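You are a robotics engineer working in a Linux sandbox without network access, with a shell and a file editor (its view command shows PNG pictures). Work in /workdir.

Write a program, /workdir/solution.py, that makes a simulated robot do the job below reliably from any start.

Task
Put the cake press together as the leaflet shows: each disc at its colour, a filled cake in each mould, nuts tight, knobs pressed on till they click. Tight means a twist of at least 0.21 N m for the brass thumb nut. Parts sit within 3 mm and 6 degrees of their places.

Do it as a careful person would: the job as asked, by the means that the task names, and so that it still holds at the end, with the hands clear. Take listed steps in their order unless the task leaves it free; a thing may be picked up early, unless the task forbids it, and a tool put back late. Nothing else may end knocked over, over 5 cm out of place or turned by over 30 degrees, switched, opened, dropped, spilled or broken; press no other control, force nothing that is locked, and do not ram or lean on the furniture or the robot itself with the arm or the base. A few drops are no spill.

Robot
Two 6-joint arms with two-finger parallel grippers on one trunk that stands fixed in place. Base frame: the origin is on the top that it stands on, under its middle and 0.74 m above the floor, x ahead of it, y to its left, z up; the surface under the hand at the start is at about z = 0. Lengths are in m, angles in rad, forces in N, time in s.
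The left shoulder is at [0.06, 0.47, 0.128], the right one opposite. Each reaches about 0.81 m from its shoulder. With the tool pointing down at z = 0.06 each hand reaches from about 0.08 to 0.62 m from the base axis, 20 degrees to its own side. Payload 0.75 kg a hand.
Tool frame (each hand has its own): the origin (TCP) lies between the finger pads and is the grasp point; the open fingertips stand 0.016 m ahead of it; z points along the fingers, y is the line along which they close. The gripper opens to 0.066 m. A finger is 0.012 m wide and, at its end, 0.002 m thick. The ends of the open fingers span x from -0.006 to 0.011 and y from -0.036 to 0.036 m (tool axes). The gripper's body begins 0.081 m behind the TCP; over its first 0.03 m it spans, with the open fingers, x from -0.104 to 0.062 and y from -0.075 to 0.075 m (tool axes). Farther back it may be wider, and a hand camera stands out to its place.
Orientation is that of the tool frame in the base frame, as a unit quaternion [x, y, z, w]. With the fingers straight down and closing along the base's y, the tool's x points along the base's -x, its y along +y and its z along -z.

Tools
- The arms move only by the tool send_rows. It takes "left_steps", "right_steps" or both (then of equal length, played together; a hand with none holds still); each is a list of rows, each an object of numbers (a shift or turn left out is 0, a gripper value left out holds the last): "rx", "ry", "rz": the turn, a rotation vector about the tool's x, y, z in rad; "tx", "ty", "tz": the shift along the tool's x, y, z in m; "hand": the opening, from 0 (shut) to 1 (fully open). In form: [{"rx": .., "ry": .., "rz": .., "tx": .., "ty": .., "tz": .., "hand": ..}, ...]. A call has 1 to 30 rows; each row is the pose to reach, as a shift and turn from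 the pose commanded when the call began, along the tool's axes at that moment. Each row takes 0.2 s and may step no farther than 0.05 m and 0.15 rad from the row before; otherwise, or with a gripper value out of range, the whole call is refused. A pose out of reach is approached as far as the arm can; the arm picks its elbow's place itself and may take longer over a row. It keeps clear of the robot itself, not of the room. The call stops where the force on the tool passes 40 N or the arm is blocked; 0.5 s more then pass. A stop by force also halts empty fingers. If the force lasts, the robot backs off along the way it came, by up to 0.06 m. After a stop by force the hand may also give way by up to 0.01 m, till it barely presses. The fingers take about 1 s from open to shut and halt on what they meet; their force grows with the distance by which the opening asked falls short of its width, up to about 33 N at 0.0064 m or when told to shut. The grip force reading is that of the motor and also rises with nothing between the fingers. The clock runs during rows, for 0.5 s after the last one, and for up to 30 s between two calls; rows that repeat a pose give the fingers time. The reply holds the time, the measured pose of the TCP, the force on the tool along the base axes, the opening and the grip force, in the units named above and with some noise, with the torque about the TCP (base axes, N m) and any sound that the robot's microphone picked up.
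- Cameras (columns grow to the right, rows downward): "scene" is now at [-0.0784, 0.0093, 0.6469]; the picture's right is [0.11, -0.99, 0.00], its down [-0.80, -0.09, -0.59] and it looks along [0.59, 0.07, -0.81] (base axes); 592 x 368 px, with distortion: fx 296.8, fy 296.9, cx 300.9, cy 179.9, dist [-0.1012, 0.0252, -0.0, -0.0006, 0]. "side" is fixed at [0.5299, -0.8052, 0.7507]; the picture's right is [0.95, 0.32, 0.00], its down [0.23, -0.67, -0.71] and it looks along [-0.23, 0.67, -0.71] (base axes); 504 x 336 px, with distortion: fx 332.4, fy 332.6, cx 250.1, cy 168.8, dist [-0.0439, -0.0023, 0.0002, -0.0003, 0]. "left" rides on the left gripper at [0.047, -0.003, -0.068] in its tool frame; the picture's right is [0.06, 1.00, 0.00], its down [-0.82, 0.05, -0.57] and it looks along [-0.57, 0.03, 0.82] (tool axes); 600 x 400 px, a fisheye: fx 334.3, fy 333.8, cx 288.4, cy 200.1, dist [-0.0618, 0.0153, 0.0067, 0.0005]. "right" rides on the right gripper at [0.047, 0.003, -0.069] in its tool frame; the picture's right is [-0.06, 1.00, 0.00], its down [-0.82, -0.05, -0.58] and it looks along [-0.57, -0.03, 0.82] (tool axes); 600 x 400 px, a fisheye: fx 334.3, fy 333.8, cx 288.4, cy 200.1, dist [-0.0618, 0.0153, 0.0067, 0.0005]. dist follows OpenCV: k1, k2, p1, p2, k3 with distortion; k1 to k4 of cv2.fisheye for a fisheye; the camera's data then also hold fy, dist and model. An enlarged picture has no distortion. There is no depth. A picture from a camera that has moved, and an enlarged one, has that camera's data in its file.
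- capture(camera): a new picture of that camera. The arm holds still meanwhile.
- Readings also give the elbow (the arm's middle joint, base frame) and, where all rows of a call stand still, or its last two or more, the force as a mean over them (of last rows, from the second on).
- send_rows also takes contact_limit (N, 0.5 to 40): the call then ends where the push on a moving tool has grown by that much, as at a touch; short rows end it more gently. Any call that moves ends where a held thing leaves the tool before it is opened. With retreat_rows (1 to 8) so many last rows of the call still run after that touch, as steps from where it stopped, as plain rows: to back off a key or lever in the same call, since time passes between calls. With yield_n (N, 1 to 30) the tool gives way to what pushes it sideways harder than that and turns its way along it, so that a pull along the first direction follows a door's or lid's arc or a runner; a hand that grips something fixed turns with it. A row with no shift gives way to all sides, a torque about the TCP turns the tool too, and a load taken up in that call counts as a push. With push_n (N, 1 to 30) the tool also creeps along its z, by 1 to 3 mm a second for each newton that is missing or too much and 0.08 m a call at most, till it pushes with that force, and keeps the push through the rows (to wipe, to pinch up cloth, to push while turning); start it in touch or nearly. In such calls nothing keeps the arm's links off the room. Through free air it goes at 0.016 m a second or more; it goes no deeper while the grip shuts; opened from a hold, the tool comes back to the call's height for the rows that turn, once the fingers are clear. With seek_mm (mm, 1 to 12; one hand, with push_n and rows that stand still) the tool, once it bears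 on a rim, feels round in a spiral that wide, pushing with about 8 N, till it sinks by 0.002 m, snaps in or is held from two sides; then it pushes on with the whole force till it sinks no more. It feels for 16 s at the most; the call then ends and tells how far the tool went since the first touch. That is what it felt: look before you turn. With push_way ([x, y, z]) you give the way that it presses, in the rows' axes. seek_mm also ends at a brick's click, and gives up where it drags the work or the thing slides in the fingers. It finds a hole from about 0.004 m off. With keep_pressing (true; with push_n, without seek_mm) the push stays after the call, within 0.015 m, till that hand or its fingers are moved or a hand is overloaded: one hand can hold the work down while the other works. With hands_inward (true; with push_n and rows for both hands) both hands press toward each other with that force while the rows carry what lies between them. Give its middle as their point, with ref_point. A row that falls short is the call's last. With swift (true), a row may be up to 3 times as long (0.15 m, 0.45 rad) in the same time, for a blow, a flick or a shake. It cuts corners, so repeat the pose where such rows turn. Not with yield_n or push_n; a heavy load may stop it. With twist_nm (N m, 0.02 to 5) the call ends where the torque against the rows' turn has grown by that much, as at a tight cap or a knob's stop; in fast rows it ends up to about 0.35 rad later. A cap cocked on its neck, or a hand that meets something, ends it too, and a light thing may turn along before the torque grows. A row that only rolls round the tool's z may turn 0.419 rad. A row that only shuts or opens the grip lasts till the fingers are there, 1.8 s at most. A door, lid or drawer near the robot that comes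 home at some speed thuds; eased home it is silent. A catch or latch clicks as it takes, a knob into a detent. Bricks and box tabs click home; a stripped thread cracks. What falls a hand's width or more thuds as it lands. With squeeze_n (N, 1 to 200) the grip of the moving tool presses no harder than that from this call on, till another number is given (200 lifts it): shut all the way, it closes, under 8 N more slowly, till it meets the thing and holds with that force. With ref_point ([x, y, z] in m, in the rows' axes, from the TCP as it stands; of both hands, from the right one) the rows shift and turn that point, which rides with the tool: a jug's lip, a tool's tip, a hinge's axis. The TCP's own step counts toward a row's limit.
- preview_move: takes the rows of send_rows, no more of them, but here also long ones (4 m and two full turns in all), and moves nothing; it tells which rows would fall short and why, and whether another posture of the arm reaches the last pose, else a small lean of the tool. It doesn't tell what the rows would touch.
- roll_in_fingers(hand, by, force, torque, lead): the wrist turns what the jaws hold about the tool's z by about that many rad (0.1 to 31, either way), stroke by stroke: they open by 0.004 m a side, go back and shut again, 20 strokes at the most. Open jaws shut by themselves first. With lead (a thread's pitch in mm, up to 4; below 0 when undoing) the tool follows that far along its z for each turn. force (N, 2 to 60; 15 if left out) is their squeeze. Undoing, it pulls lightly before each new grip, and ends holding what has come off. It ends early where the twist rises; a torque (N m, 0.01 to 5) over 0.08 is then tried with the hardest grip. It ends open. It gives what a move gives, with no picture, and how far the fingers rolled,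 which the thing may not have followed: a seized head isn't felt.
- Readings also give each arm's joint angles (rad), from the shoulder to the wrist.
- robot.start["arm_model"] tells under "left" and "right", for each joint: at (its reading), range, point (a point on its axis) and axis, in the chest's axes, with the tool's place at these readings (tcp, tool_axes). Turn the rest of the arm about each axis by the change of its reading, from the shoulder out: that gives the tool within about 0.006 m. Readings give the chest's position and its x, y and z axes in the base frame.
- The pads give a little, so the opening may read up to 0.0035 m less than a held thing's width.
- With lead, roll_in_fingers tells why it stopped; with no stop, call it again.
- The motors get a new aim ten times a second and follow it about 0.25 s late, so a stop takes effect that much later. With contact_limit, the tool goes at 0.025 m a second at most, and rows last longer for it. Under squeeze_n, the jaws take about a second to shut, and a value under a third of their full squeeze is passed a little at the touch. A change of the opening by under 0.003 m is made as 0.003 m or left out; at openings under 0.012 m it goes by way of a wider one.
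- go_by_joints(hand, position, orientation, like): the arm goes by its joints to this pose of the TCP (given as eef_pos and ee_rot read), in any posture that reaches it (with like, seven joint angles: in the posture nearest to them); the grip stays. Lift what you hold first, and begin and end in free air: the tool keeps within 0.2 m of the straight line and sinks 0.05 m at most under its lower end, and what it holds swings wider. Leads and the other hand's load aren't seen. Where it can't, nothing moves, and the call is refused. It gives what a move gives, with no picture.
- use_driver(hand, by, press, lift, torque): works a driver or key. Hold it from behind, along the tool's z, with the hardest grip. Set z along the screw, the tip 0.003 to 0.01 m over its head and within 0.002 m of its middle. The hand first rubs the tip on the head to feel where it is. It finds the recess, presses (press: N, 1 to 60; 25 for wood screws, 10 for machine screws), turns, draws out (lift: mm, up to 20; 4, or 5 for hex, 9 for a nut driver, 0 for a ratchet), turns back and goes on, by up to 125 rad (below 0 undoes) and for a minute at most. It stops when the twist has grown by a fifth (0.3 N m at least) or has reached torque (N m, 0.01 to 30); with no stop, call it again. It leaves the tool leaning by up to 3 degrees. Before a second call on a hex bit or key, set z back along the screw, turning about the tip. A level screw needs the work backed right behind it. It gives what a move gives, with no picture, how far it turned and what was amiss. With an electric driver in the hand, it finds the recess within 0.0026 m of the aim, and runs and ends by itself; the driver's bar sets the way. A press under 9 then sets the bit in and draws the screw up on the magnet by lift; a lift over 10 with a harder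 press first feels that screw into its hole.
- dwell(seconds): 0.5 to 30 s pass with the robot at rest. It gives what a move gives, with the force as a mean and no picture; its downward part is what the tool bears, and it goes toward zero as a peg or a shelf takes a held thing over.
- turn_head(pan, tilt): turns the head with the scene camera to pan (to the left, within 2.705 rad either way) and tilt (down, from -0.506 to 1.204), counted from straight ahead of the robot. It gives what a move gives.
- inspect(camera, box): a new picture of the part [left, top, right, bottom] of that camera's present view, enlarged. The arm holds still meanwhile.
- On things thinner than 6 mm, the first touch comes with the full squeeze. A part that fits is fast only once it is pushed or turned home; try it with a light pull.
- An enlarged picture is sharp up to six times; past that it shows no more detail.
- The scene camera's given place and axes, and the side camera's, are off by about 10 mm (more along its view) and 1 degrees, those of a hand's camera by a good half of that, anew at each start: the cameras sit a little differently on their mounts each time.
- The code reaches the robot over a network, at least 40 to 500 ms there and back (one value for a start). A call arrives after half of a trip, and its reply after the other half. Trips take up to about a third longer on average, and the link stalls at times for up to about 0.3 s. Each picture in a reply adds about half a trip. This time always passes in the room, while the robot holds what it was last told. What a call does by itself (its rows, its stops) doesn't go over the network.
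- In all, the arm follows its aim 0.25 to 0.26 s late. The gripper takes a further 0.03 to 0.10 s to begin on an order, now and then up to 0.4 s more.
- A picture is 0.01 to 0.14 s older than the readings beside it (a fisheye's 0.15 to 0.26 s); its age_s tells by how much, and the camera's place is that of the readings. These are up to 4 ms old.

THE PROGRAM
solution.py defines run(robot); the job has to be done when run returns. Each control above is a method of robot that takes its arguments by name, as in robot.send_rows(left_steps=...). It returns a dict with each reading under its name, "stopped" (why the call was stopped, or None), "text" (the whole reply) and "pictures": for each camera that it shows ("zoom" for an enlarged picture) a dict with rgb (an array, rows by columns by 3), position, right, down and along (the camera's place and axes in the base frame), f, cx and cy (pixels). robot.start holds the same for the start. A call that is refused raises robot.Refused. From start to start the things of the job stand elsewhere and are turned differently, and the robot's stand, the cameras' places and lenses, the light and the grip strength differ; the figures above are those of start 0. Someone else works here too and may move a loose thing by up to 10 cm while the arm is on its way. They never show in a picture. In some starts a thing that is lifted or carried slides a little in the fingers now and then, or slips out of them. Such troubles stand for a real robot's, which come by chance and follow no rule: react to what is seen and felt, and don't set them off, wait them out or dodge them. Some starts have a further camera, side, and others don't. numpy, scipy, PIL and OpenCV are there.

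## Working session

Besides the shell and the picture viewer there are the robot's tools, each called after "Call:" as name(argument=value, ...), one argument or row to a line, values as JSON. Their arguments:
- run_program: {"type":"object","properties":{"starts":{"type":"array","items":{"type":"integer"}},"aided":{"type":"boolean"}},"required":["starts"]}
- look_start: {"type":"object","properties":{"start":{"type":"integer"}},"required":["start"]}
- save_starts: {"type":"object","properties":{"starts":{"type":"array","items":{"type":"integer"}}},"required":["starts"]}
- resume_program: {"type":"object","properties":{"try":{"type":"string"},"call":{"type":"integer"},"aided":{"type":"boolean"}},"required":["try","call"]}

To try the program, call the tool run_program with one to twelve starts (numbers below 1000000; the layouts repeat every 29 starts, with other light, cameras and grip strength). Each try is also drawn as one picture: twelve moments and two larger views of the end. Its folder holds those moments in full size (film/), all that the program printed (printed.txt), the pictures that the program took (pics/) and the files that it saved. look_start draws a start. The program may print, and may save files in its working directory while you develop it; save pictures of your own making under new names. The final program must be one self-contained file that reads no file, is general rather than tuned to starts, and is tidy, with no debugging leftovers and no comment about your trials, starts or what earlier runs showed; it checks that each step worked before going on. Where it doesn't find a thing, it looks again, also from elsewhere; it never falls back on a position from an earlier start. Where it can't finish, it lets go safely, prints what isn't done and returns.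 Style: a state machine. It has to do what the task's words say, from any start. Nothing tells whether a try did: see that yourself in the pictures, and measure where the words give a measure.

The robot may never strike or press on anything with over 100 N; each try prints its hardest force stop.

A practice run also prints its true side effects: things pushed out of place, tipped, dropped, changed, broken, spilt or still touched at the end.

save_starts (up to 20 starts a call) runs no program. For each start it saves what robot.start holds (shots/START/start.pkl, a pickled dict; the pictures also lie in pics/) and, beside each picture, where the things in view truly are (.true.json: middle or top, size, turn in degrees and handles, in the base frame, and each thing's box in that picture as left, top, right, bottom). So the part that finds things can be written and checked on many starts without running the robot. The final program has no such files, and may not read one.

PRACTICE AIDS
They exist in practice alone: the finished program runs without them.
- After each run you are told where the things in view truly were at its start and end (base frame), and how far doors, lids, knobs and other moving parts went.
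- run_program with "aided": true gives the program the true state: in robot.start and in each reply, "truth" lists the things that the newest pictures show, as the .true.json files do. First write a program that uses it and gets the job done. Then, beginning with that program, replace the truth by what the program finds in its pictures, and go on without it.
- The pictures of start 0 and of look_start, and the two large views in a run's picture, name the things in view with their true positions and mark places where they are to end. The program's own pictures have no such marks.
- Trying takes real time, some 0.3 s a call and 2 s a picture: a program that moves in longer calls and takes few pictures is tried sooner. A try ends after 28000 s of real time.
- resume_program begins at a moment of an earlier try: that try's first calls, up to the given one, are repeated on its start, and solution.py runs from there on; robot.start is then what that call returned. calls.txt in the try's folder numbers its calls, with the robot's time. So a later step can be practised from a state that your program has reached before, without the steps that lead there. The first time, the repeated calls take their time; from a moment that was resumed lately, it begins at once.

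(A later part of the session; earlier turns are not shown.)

```bash
cd /workdir && ls dev runs | head -150 && wc -l src/*.py
```

```text
dev:
__pycache__
al.py
ba.py
bar1.py
body.py
body2.py
body3.py
body4.py
br1.py
build.py
c8.sh
cake1.py
cake2.py
cake3.py
cake4.py
cake5.py
cake6.py
cake7.py
cake8.py
cake9.py
cake9_script_backup.py
cal1.pkl
cal1.py
cal2.py
cal3.py
cam004.npy
cds.py
cg.py
cgr.py
ck.py
crop.py
ct.py
dims.pkl
dims.py
dims1.py
dims2.py
drop.py
e1.py
e10.py
e2.py
e3.py
e4.py
e5.py
e6.py
e7.py
e8.py
e9.py
ed.py
fa.py
fric1.py
fric2.py
gr.py
grip1.py
grip2.py
harness.py
hb.pkl
hb.py
hb2.py
hb3.py
hd.py
kin.py
kn.py
kn2.py
lib.py
mont.py
montage.py
mos1.py
mv.pkl
mv.py
mv2.py
mv3.py
mv4.py
nds.py
nut1.py
nut2.py
oct1.pkl
oct1.py
ov.py
ovc.py
pb.py
peek.py
pl.py
pole.py
rd.py
resume.txt
rg.py
right.py
script.py
show.py
side1.pkl
side1.py
side2.py
sk.py
sl.py
so.py
solution_033.py
sum.py
sur1.py
sur1b.py
t.py
t1.py
t10.py
t11.py
t12.py
t13.py
t2.py
t3.py
t4.py
t5.py
t6.py
t7.py
t8.py
t9.py
tile.py
tr.py
variants.py
wrapper.py

runs:
003_start2
004_start2
005_start2
006_start2
006_start31
006_start60
007_start10
007_start2
007_start60
008_start13
008_start21
008_start24
008_start9
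009_start9
010_start9
011_start9
012_start9
013_start9
014_start9
015_start9
016_start9
017_start9
018_start9
019_start9
020_start9
021_start9
022_start0
022_start1
022_start3
022_start4
    15 src/00_head.py
    65 src/10_geometry.py
   154 src/20_shapes.py
   211 src/25_parts.py
   206 src/30_vision.py
   334 src/35_measure.py
   336 src/40_arm.py
   153 src/50_bench.py
   333 src/60_plan.py
   618 src/70_machine.py
  2425 total
```

```bash
cd /workdir && cat src/70_machine.py
```

```text
# ---------------------------------------------------------------------------
# The state machine
# ---------------------------------------------------------------------------

State = Enum("State", """
    CLEAR_VIEW SURVEY CALIBRATE SEARCH
    CHOOSE APPROACH GRASP CARRY ALIGN ENTER LOWER SET_DOWN RELEASE VERIFY CENTRE ACCEPT
    SINK_CAKE VIEW_CAKE VERIFY_CAKE LEVEL_CAKE CENTRE_CAKE
    SCREW TIGHTEN
    BRACE_ROD PRESS
    INSPECT RECOVER GIVE_UP DONE
""")

HEAD_TILT = 1.09
# Where a hand looks at the plate from to learn its geometry: x, y to its own side, z, pitch, roll.
LOOKOUTS = ((0.28, 0.36, 0.26, 0.0, 0.0), (0.43, 0.30, 0.21, 0.0, 0.25), (0.45, 0.14, 0.20, 0.2, 0.0),
            (0.30, 0.17, 0.27, 0.3, -0.25), (0.14, 0.24, 0.20, 0.0, 0.2), (0.16, 0.06, 0.23, 0.2, -0.2),
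            (0.20, -0.03, 0.19, 0.0, 0.0))
JOBS = [(kind, index) for kind in KINDS for index in range(len(kind.places))]
PATIENCE = 8            # setbacks with one part before giving up
NUDGES = 5              # tries to centre a part that has play
PITCH = 0.00125
WRIST_FRICTION = 0.06   # N m of the torque reading that do not reach the nut
TIGHT = 0.21
AIMED_TORQUE = 0.27


def park_pose(arm):
    return pose(DOWNWARD, (0.28, 0.5 * arm.side, 0.288))


class Assembly:
    """Each state is the method of its name, and returns the next state."""

    def __init__(self, robot):
        self.robot = robot
        self.bench = Bench(robot)
        self.arms = [Arm(robot, hand) for hand in SHOULDERS]
        self.arm = None        # the arm at work; the other one is parked, or braces a rod
        self.job = None        # the kind of part and the index of the place that is being filled
        self.transfer = None
        self.stance = None
        self.grasped = None    # the held part as it sat when the fingers closed
        self.brace = None
        self.tight = False
        self.setbacks = Counter()   # for each job
        self.failures = Counter()   # for each grip, in the present job
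        self.nudges = 0
        self.state = State.CLEAR_VIEW

    def step(self):
        try:
            self.state = getattr(self, self.state.name.lower())()
        except (Setback, self.robot.Refused) as trouble:
            print(f"Setback in {self.state.name}: {trouble}")
            self.setbacks[self.job] += 1
            if self.transfer:
                self.failures[self.transfer.grip, self.transfer.pick.arm] += 1
            self.state = State.RECOVER if self.setbacks[self.job] < PATIENCE + 3 else State.GIVE_UP

    # -- Helpers -------------------------------------------------------------

    @property
    def fastened(self):
        return self.arm.clicked if self.job[0] is KNOB else self.tight

    def nudge(self, complaint):
        """Counts one more small correction; too many of them are a setback."""
        self.nudges = (self.nudges + 1) % (NUDGES + 1)
        if not self.nudges:
            raise Setback(complaint)

    def travel(self, arm, goal, legs=3):
        """Takes the tool up, across and down to the goal, or so many legs of that way."""
        hands = [Thing(GRIPPER, other.tool) for other in self.arms if other is not arm]
        arm.relax()
        arm.follow(np.vstack(plan_way(arm, goal, self.bench.things + hands)[:legs]))

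    def use(self, arm):
        """Parks the arm at work, unless it is this one."""
        if self.arm not in (arm, None):
            self.travel(self.arm, park_pose(self.arm))
        self.arm = arm

    def lookouts(self):
        """Takes the arm at work round the plate, and yields a picture from each side."""
        arm = self.arm
        for x, y, z, pitch, roll in LOOKOUTS:
            place = np.array([x, y * arm.side, z])
            way = self.bench.plate.place - place
            turn = Rotation.from_euler("ZYX", (np.arctan2(way[1], way[0]), pitch, roll * arm.side))
            self.travel(arm, pose(turn.as_matrix() @ DOWNWARD, place))
            yield arm.look()

    def find_part(self):
        """Measures the part that is to be taken and moves the stance with it. Tells whether it rests as thought."""
        part, long = self.transfer.part, self.transfer.part.kind is BAR
        view, others = self.arm.look(), self.bench.all_but(part)
        trials = twists(x=span(0.008, 0.001), y=span(0.008, 0.001), rz=span(8 * DEG * part.on_side, 4 * DEG))
        if long:
            trials = twists(x=span(0.008, 0.001), y=span(0.12, 0.002), rz=span(3 * DEG, DEG))
        seen = measure(part, view, (0.01, 0.01 + 0.1 * long, 0.0005, 0, 0, 0.1 * (long or part.on_side)), others,
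                       rotation(yaw_of(part.frame) * UP), trials=trials, tries=3)
        seen = sharpened(seen, view)
        if seen.match < SURE and part.kind.rests:
            turned = best_pose(part, view, others)
            if turned.match > max(seen.match + 0.08, 0.5):
                seen = turned
        if seen.match < 0.4 or length(seen.centre - part.centre) > 0.015:
            self.bench.loose.remove(part)
            self.bench.ghosts.append(part)
            raise Setback(f"the {part.kind.name} is not where it was")
        turn = difference(seen.frame, part.frame)[3:] if long else np.cross(part.axis, seen.axis)
        as_thought = seen.axis @ part.axis > 0.98 and abs(seen.centre[2] - part.centre[2]) < 0.003
        frame = nudged(part.frame, np.r_[seen.place - part.place, turn]) if as_thought else seen.frame
        self.stance = replace(self.stance, way=frame @ inverse(part.frame) @ self.stance.way)
        part.frame = frame
        return as_thought

    def find_held(self, view):
        """Measures how the part sits in the fingers. Tells whether it was made out."""
        arm, kind, tool = self.arm, self.arm.held.kind, self.arm.tool
        if arm.empty:
            raise Setback(f"the {kind.name} has slipped out of the fingers")
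        part = part_in_fingers(self.grasped.moved(tool), view, tool)
        if part.match > 0.4 and arm.grips(self.transfer.grip.width):
            arm.held = part.moved(inverse(tool))
            return True
        if self.transfer.final:
            raise Setback(f"the {kind.name} is not in the fingers as it was")
        return False

    def tool_over(self, seat, height):
        """The tool's pose that holds the part at a height over its seat, turned as it is to rest there."""
        yaw = yaw_of(inverse(seat) @ self.arm.tool @ self.arm.held.frame)
        if self.arm.held.kind is BAR:
            yaw = np.pi * round(yaw / np.pi)
        return shifted(seat, height * UP) @ upright(0, 0, 0, yaw) @ inverse(self.arm.held.frame)

    def receiver(self):
        """The seated part that the held one has to go onto, if there is one."""
        kind, index = self.job
        below = {MOULD: DISC, CAKE: MOULD, PLUNGER: MOULD}.get(kind)
        return self.bench.seated.get((below, index)) if self.transfer.final else None

    def find_receiver(self, view):
        receiver = self.receiver()
        if receiver:
            others = self.bench.fixtures + ([self.arm.held.moved(self.arm.tool)] if self.arm.held else [])
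            seen = measure(receiver, view, (0.001, 0.001, 0, 0, 0, 0), others,
                           trials=twists(x=span(0.002, 0.0005), y=span(0.002, 0.0005)))
            if seen.match > 0.6 and length(seen.place[:2] - self.transfer.goal[:2, 3]) < 0.003:
                receiver.frame = seen.frame

    def aim_point(self):
        """Where the held part has to go."""
        goal, receiver = self.transfer.goal.copy(), self.receiver()
        if receiver:
            goal[:2, 3] = receiver.place[:2]
        if self.job[0] is BAR and self.transfer.final:
            rods = [self.bench.strays(self.bench.seated[PLUNGER, index], index)[1] for index in range(len(STATIONS))]
            goal[:2, 3] += (np.min(rods, 0) + np.max(rods, 0)) / 2
        if self.brace:
            clamp = self.brace.arm.tool
            goal[:3, 3] = apply(clamp, apply(inverse(clamp), goal[:3, 3]) * (1, 0, 1))
        return goal

    def fingertips_at(self, place):
        """The tool's pose, turned as in the present stance, that has the fingertips at a place."""
        return pose(self.stance.tool[:3, :3], place) @ pose(place=-TIP_MIDDLE)

    def hand_over(self):
        """Notes that the held part now rests where it is."""
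        part = self.transfer.part = replace(self.arm.held.moved(self.arm.tool), shape=self.arm.held.kind.shape)
        self.bench.loose.append(part)
        self.arm.held = None

    def regrip_nut(self, forward=0.0):
        """Lets go of the nut, rolls the wrist back and centres on it. Returns its height over its seat."""
        arm, nut, seat = self.arm, self.transfer.part, self.transfer.goal
        arm.open(NUT.width + 0.01)
        arm.roll(arm.limits[0, 5] + 0.03 - arm.joints[5], 0.4)
        seen = nut_on_stud(nut, seat, arm.look())
        if seen.match < 0.45:
            nut.match = 0
            raise Setback("the nut is not seen on its stud")
        nut.frame = seen.frame
        if nut.tilt > COCKED:
            raise Setback("the nut hangs askew on its stud")
        arm.settle(upright(*nut.place, yaw_of(arm.tool) + np.pi) @ upright(forward, 0) @ Grip(NUT).tool, 0.8 * MM, 3)
        return nut.place[2] - seat[2, 3]

    def withdraw_brace(self):
        if self.brace:
            arm = self.brace.arm
            arm.open(self.brace.opening)
            self.travel(self.arm, park_pose(self.arm))
            arm.relax()
            if length(difference(arm.tool, self.brace.tool)[:3]) < 0.03:
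                arm.follow(arm.joints_for(self.brace.way[1:]))
            self.travel(arm, park_pose(arm))
            self.brace = None

    def find_placed(self):
        """The part that has just been set down, as the best of up to three pictures shows it."""
        arm, part, goal, final = self.arm, self.transfer.part, self.transfer.goal, self.transfer.final
        kind = part.kind
        perch = kind.perch * (final and not self.fastened)
        tilt = 0.02 * (kind in (PLUNGER, BAR))
        spread = (0.003, 0.003, 0.002 * final, tilt, tilt, 0.02 * (kind is BAR or part.on_side))
        trials = twists(x=span(0.005, 0.001), y=span(0.005, 0.001), z=span(perch / 2, 0.001))
        part.frame = pose(goal[:3, :3], (*part.place[:2], goal[2, 3] + perch / 2))
        sights = []
        while len(sights) < 3:
            if sights:
                arm.follow(climb(arm, arm.tool, arm.tool[2, 3] + 0.02))
            sights.append(measure(part, arm.look(), spread, self.bench.things, trials=trials, tries=3))
            if sights[-1].match > 0.55 and sights[-1].place[2] < goal[2, 3] + perch + 0.002:
                return sights[-1]
        return best_of(sights)

    # -- States --------------------------------------------------------------

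    def clear_view(self):
        for arm in self.arms:
            arm.read(self.robot.go_by_joints(hand=arm.hand, position=park_pose(arm)[:3, 3].tolist(),
                                             orientation=[0, 1, 0, 0]))
        self.robot.turn_head(pan=0.0, tilt=HEAD_TILT)
        return State.SURVEY

    def survey(self):
        bench = self.bench
        first = bench.plate is None
        self.use(None)
        plan = bench.overview()
        bench.loose = [part for part in bench.loose
                       if (part.match and bench.on_plate(part)) or bench.confirms(plan, part)]
        if first:
            bench.read_marks(plan)
            bench.find_leaflet(plan)
        bench.take_stock(plan)
        if first:
            bench.find_tray()
        return State.CALIBRATE

    def calibrate(self):
        for arm in self.arms[::-1]:
            if len(arm.geometry.sightings) >= 5:
                continue
            self.use(arm)
            pictures = []
            for opening in (0.02, FULL_OPENING):
                arm.open(opening)
                pictures.append((arm.capture(), arm.opening))
            arm.geometry.learn_mount(pictures)
            for view in self.lookouts():
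                limit = (9 if len(arm.geometry.sightings) < 1 else 3) * DEG
                trials = twists(rx=span(limit, 0.5 * DEG), ry=span(limit, 0.5 * DEG),
                                rz=span(limit / 2, 1.5 * DEG), z=span(limit / 12, 0.012))
                landmarks = [self.bench.plate, *self.bench.loose]
                motion, match, covariance = register(landmarks, view, view.camera, [0.02] * 3 + [0.1] * 3,
                                                     self.bench.things, trials, 3, 3)
                if match > 0.5:
                    arm.geometry.learn(arm.readings, inverse(motion) @ view.camera, covariance)
            if len(arm.geometry.sightings) < 5:
                raise Setback(f"the {arm.hand} hand's camera did not make out the table")
        return State.SEARCH

    def search(self):
        """Looks with the hands for whatever the head has not found."""
        for arm in self.arms:
            if not self.bench.complete:
                self.use(arm)
                for view in itertools.chain([arm.look()], self.lookouts()):
                    self.bench.take_stock(from_above([view]))
                    if self.bench.complete:
                        break
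        return State.CHOOSE

    def choose(self):
        bench = self.bench
        jobs = [job for job in JOBS if job not in bench.seated]
        if not jobs:
            return State.INSPECT
        kind, index = self.job = jobs[0]
        if self.setbacks[self.job] >= PATIENCE:
            return State.GIVE_UP
        parts = [part for part in bench.loose if part.kind is kind]
        if kind is DISC:
            parts = [part for part in parts
                     if np.argmin([hue_gap(part.colour, mark) for mark in bench.marks]) == index]
        if kind is CAKE and self.transfer and self.transfer.part in parts and bench.on_plate(self.transfer.part):
            return State.VIEW_CAKE
        self.transfer = parts and plan_transfer(self.arms, bench, parts, index, self.failures)
        if not self.transfer:
            raise Setback(f"no {kind.name} can be taken")
        return State.APPROACH

    def approach(self):
        self.stance = self.transfer.pick
        self.use(self.stance.arm)
        self.arm.open(self.stance.opening)
        self.travel(self.arm, self.stance.gate)
        if self.transfer.final and perched(self.transfer.part, self.transfer.goal):
            return State.VERIFY
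        if self.find_part():
            self.arm.settle(shifted(self.stance.gate, (0.005 - HOVER) * UP), 1.2 * MM)
            if self.find_part():
                return State.GRASP
        self.setbacks[self.job] += 1
        return State.CHOOSE

    def grasp(self):
        arm, part = self.arm, self.transfer.part
        arm.settle(self.stance.tool, 0.8 * MM)
        arm.shut(part.kind.squeeze)
        if not arm.grips(self.transfer.grip.width):
            raise Setback(f"the fingers missed the {part.kind.name}")
        self.bench.loose.remove(part)
        if part.kind is CAKE:
            part = replace(part, shape=HELD_CAKE, frame=upright(*part.place, yaw_of(arm.tool)))
        arm.held = self.grasped = part.moved(inverse(arm.tool))
        arm.held.frame[1, 3] = 0
        arm.move_straight(shifted(arm.tool, 0.015 * UP))
        return State.BRACE_ROD if self.transfer.brace else State.CARRY

    def brace_rod(self):
        """The other hand clamps the rod and rests on the bar, so that the push on the knob stays off the cake."""
        self.travel(self.arm, park_pose(self.arm))
        stance = self.brace = self.transfer.brace
        arm = stance.arm
        arm.open(stance.opening)
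        self.travel(arm, stance.gate)
        arm.move_straight(stance.way[1])
        arm.settle(stance.tool, 0.6 * MM)
        arm.sink_till_touch(0.008, 3)
        arm.shut(200)
        if not arm.grips(PLUNGER.width):
            raise Setback("the fingers missed the plunger's rod")
        return State.CARRY if self.arm.held else State.APPROACH

    def carry(self):
        """Takes the part over its goal leg by leg, with a look before each at whether it has slid."""
        arm, transfer = self.arm, self.transfer
        for legs in (1, 2, 3):
            seen = self.find_held(arm.look())
            stance = place_stance(arm, transfer.grip, transfer.goal, transfer.final,
                                  with_brace(self.bench.things, transfer.brace))
            if stance is None:
                raise Setback(f"the {arm.held.kind.name} cannot be set down as it is held")
            self.stance = stance
            if legs == 3 and not seen:
                return State.SET_DOWN
            self.travel(arm, stance.gate, legs)
        return State.ALIGN

    def align(self):
        arm, kind, final = self.arm, self.arm.held.kind, self.transfer.final
        for _ in range(1 + final):
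            view = arm.look()
            if not self.find_held(view):
                return State.SET_DOWN
            self.find_receiver(view)
            arm.settle(self.tool_over(self.aim_point(), (kind.entry - kind.seat) * final + 0.003),
                       (0.5 if final else 2) * MM)
        if final and kind is CAKE:
            return State.SINK_CAKE
        return State.ENTER if final and kind.halts else State.LOWER

    def set_down(self):
        """Feels the way down to the table with a part that is not made out in the fingers."""
        arm = self.arm
        arm.sink_till_touch(arm.tool[2, 3] - self.stance.tool[2, 3])
        self.hand_over()
        return State.RELEASE

    def enter(self):
        """Eases the part onto what takes it, a little aside after each catch, and then centres them together."""
        arm, kind = self.arm, self.arm.held.kind
        aside = rotation(GOLDEN_ANGLE * self.nudges * UP) @ (MM * bool(self.nudges), 0, 0)
        for height in np.subtract(kind.halts, kind.seat):
            goal = shifted(self.tool_over(self.aim_point(), height), aside)
            arm.settle(goal, 0.6 * MM, 2)
            if arm.tool[2, 3] - goal[2, 3] > 0.003:
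                self.nudge(f"the {kind.name} keeps catching on the way down")
                return State.ALIGN
        self.nudges = 0
        arm.settle(self.tool_over(self.transfer.goal, height), 0.5 * MM, 3)
        return State.LOWER

    def lower(self):
        arm, kind, final = self.arm, self.arm.held.kind, self.transfer.final
        goal = self.tool_over(self.transfer.goal if kind.halts else self.aim_point(), kind.perch * final - 0.001)
        arm.move_straight(goal)
        if arm.tool[2, 3] - goal[2, 3] > 0.003:
            if not final:
                return State.SET_DOWN
            arm.settle(goal, 1.5 * MM, 3)
        if arm.tool[2, 3] - goal[2, 3] > 0.004:
            raise Setback(f"the {kind.name} does not go down into its place")
        self.hand_over()
        return State.RELEASE

    def release(self):
        arm, part = self.arm, self.transfer.part
        arm.open(self.stance.opening)
        arm.follow(climb(arm, arm.tool, part.place[2] + part.kind.height + TIP + 0.015))
        if self.brace and self.fastened:
            self.brace.arm.open(self.brace.opening)
        return State.VERIFY

    def verify(self):
        if self.job[0] is NUT and self.transfer.final and not self.fastened:
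            return State.SCREW
        part, seen = self.transfer.part, self.find_placed()
        kind, error = part.kind, seen.place - self.transfer.goal[:3, 3]
        if seen.match > 0.35:
            part.frame = seen.frame
        if not self.fastened:
            if seen.match <= 0.35:
                part.match = 0
                raise Setback(f"the {kind.name} is not where it was put")
            if not self.transfer.final:
                return State.CHOOSE
            if length(error[:2]) > 0.005 or error[2] > kind.perch + 0.004:
                raise Setback(f"the {kind.name} does not sit in its place")
            if kind is KNOB:
                return State.PRESS if self.brace else State.BRACE_ROD
        askew = seen.match > 0.5 and length(self.bench.strays(part, self.job[1])).max() > kind.leeway
        return State.CENTRE if askew and self.nudges < NUDGES else State.ACCEPT

    def sink_cake(self):
        """Lets go of the cake as low as the fingers fit into the mould, so that it has no room to turn over."""
        arm, goal = self.arm, self.tool_over(self.aim_point(), 0)
        fingertips = apply(goal, FINGER_BALLS[:, :3])[:, 2].min()
        arm.settle(shifted(goal, (CAKE.entry - 0.006 - fingertips) * UP), 0.8 * MM, 3)
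        for wider in (0.002, 0.0035, 0.005):
            arm.open(arm.opening + wider)
            arm.shut(CAKE.squeeze)
            if arm.opening < CAKE.width / 2:
                self.hand_over()
                arm.follow(climb(arm, arm.tool, arm.tool[2, 3] + 0.025))
                return State.VIEW_CAKE
        raise Setback("the cake does not leave the fingers")

    def view_cake(self):
        """Brings the hand that can look into the mould most steeply over it."""
        mould = self.receiver()
        stance = easiest_pick(self.arms, mould, self.bench.all_but(mould, self.transfer.part))
        if stance is None:
            raise Setback("no hand gets over the mould")
        self.stance = stance
        self.use(stance.arm)
        self.arm.open(stance.opening)
        self.travel(self.arm, shifted(stance.gate, 0.025 * UP))
        return State.VERIFY_CAKE

    def verify_cake(self):
        cake, mould, view = self.transfer.part, self.receiver(), self.arm.look()
        before = mould.frame
        self.find_receiver(view)
        self.stance = replace(self.stance, way=mould.frame @ inverse(before) @ self.stance.way)
        seen = cake_in(mould, view)
        if seen is None:
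            self.bench.loose.remove(cake)
            raise Setback("there is no cake in the mould")
        cake.frame = seen.frame
        error = length(seen.place - self.transfer.goal[:3, 3])
        if seen.match > 0.6 and error < (CAKE.leeway if self.nudges else 0.0008):
            return State.ACCEPT
        self.nudges += 1
        if self.nudges <= NUDGES:
            return State.LEVEL_CAKE if seen.match <= 0.6 and self.nudges % 2 else State.CENTRE_CAKE
        if seen.match > 0.5 and error < 0.003:
            return State.ACCEPT
        self.nudges = 0
        raise Setback("the cake does not lie right in its mould")

    def level_cake(self):
        """A cake that hangs askew in its mould looks off centre: the fingertips press that side down."""
        arm, cake, seat = self.arm, self.transfer.part, self.transfer.goal[:3, 3]
        top = self.fingertips_at(seat + 0.012 * unit(cake.place - seat) + (CAKE.height + 0.002) * UP)
        arm.open(0)
        for height in (0.035, 0, 0.035):
            arm.move_straight(shifted(top, height * UP))
        return State.VIEW_CAKE

    def centre_cake(self):
        """Takes the mould, which has some play on its disc, and pushes the cake inward with it from all sides."""
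        arm, stance, mould, seat = self.arm, self.stance, self.receiver(), self.transfer.goal[:3, 3]
        way = unit(seat - self.transfer.part.place)
        arm.settle(stance.tool, 0.8 * MM)
        arm.shut(200)
        arm.move_straight(shifted(stance.tool, 0.003 * UP))
        lifted = arm.tool
        for quarters in (2, 1, 3, 0):
            arm.push(lifted, (0.5 + self.nudges) * rotation(quarters * np.pi / 2 * UP) @ way)
        shift = (seat + 0.0006 * way - mould.place) * (1, 1, 0)
        mould.frame = shifted(mould.frame, shift)
        arm.settle(shifted(stance.tool, shift), 0.8 * MM, 3)
        arm.open(stance.opening)
        arm.move_straight(stance.gate)
        return State.VIEW_CAKE

    def screw(self):
        """Runs the nut down stroke by stroke till it meets the bar."""
        arm = self.arm
        for _ in range(16):
            near = self.regrip_nut() < PITCH + 0.0006
            arm.shut(200 if near else 12)
            angle = min(arm.limits[1, 5] - 0.03 - arm.joints[5], 4.4 if near else 6)
            reply = arm.roll(angle, 0.15 if near else 0.4, 0.8 * PITCH * angle / (2 * np.pi), twist_nm=0.07)
            if near and reply["stopped"]:
                return State.TIGHTEN
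        raise Setback("the nut does not run down")

    def tighten(self):
        """Twists on in small steps till the wrist reads enough torque, or the fingers slip round."""
        arm = self.arm
        self.regrip_nut(PAD[0])
        arm.shut(200)
        joints, torques, reached = arm.joints, [0.0, 0.0], 0.0
        while reached < AIMED_TORQUE and len(torques) < 50:
            joints[5] += 0.018
            torques.append(arm.send([arm.aim(joints, 0)] * 2)[arm.hand + "_moment"][2] - WRIST_FRICTION)
            reached = max(reached, np.mean(torques[-3:]))
        if reached < TIGHT + 0.02:
            raise Setback("the nut is not tight yet")
        self.tight = True
        return State.RELEASE

    def press(self):
        """Bears down on the knob with the fingertips, harder and harder, till it is heard to snap on."""
        arm, knob = self.arm, self.transfer.part
        top = self.fingertips_at(knob.place + KNOB.height * UP)
        arm.open(0.013)
        arm.settle(shifted(top, 0.008 * UP), 0.6 * MM)
        arm.move_straight(shifted(top, 0.001 * UP))
        start = aim = arm.tool
        for force in range(5, 34, 2):
            if self.fastened or arm.tool[2, 3] < start[2, 3] - 0.007:
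                break
            arm.push(aim, -force * UP)
            aim = shifted(aim, difference(start, arm.tool)[:3] * (1, 1, 0))
        arm.move_straight(shifted(top, 0.015 * UP))
        if not self.fastened:
            raise Setback("the knob did not click")
        return State.RELEASE

    def centre(self):
        """Lifts a plunger a little, by its rod or its knob, and lets it down upright in the middle."""
        arm, part, tool = self.arm, self.transfer.part, self.stance.tool
        self.nudges += 1
        arm.settle(shifted(tool, (*self.bench.strays(part, self.job[1]).mean(0), 0)), 0.6 * MM)
        arm.shut(200)
        arm.settle(shifted(tool, 0.003 * UP), 0.5 * MM)
        return State.RELEASE

    def accept(self):
        self.withdraw_brace()
        self.bench.loose.remove(self.transfer.part)
        self.bench.seated[self.job] = self.transfer.part
        self.failures, self.nudges, self.tight = Counter(), 0, False
        for arm in self.arms:
            arm.clicked = False
        return State.CHOOSE

    def inspect(self):
        """A last look at the whole press, with the hands clear."""
        self.use(None)
        plan = self.bench.overview()
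        for (kind, index), part in self.bench.seated.items():
            if kind in (BAR, NUT, KNOB) and not self.bench.confirms(plan, part):
                print(f"Not confirmed by the last look: {kind.name} {index + 1}")
        return State.DONE

    def recover(self):
        """Tries again with a part that is still held, puts it back, or clears the hands for a new look."""
        arm, count = self.arm, self.setbacks[self.job]
        if arm is None:
            return State.SURVEY
        arm.relax()
        if arm.held and not arm.empty and not self.fastened:
            self.withdraw_brace()
            if count % 2 == 0 or count >= PATIENCE:
                goal = resting_place(self.arms, self.bench, self.transfer)
                self.transfer = replace(self.transfer, goal=goal, final=False, brace=None)
            return State.BRACE_ROD if self.transfer.brace else State.CARRY
        if arm.held and self.fastened:
            self.hand_over()
        arm.held = None
        if self.stance:
            arm.open(self.stance.opening)
        self.withdraw_brace()
        return State.ACCEPT if self.job and self.fastened else State.SURVEY

    def give_up(self):
        """Sets down what is held, clears the hands and tells what is not done."""
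        for arm in self.arms:
            with suppress(Setback, self.robot.Refused):
                if arm.held:
                    arm.sink_till_touch()
                    arm.open(self.stance.opening)
                    arm.held = None
        for clear in (self.withdraw_brace, partial(self.use, None)):
            with suppress(Setback, self.robot.Refused):
                clear()
        print("Not done:", ", ".join(f"{kind.name} {index + 1}" for kind, index in JOBS
                                     if (kind, index) not in self.bench.seated))
        return State.DONE


def run(robot):
    assembly = Assembly(robot)
    while assembly.state is not State.DONE:
        assembly.step()
```

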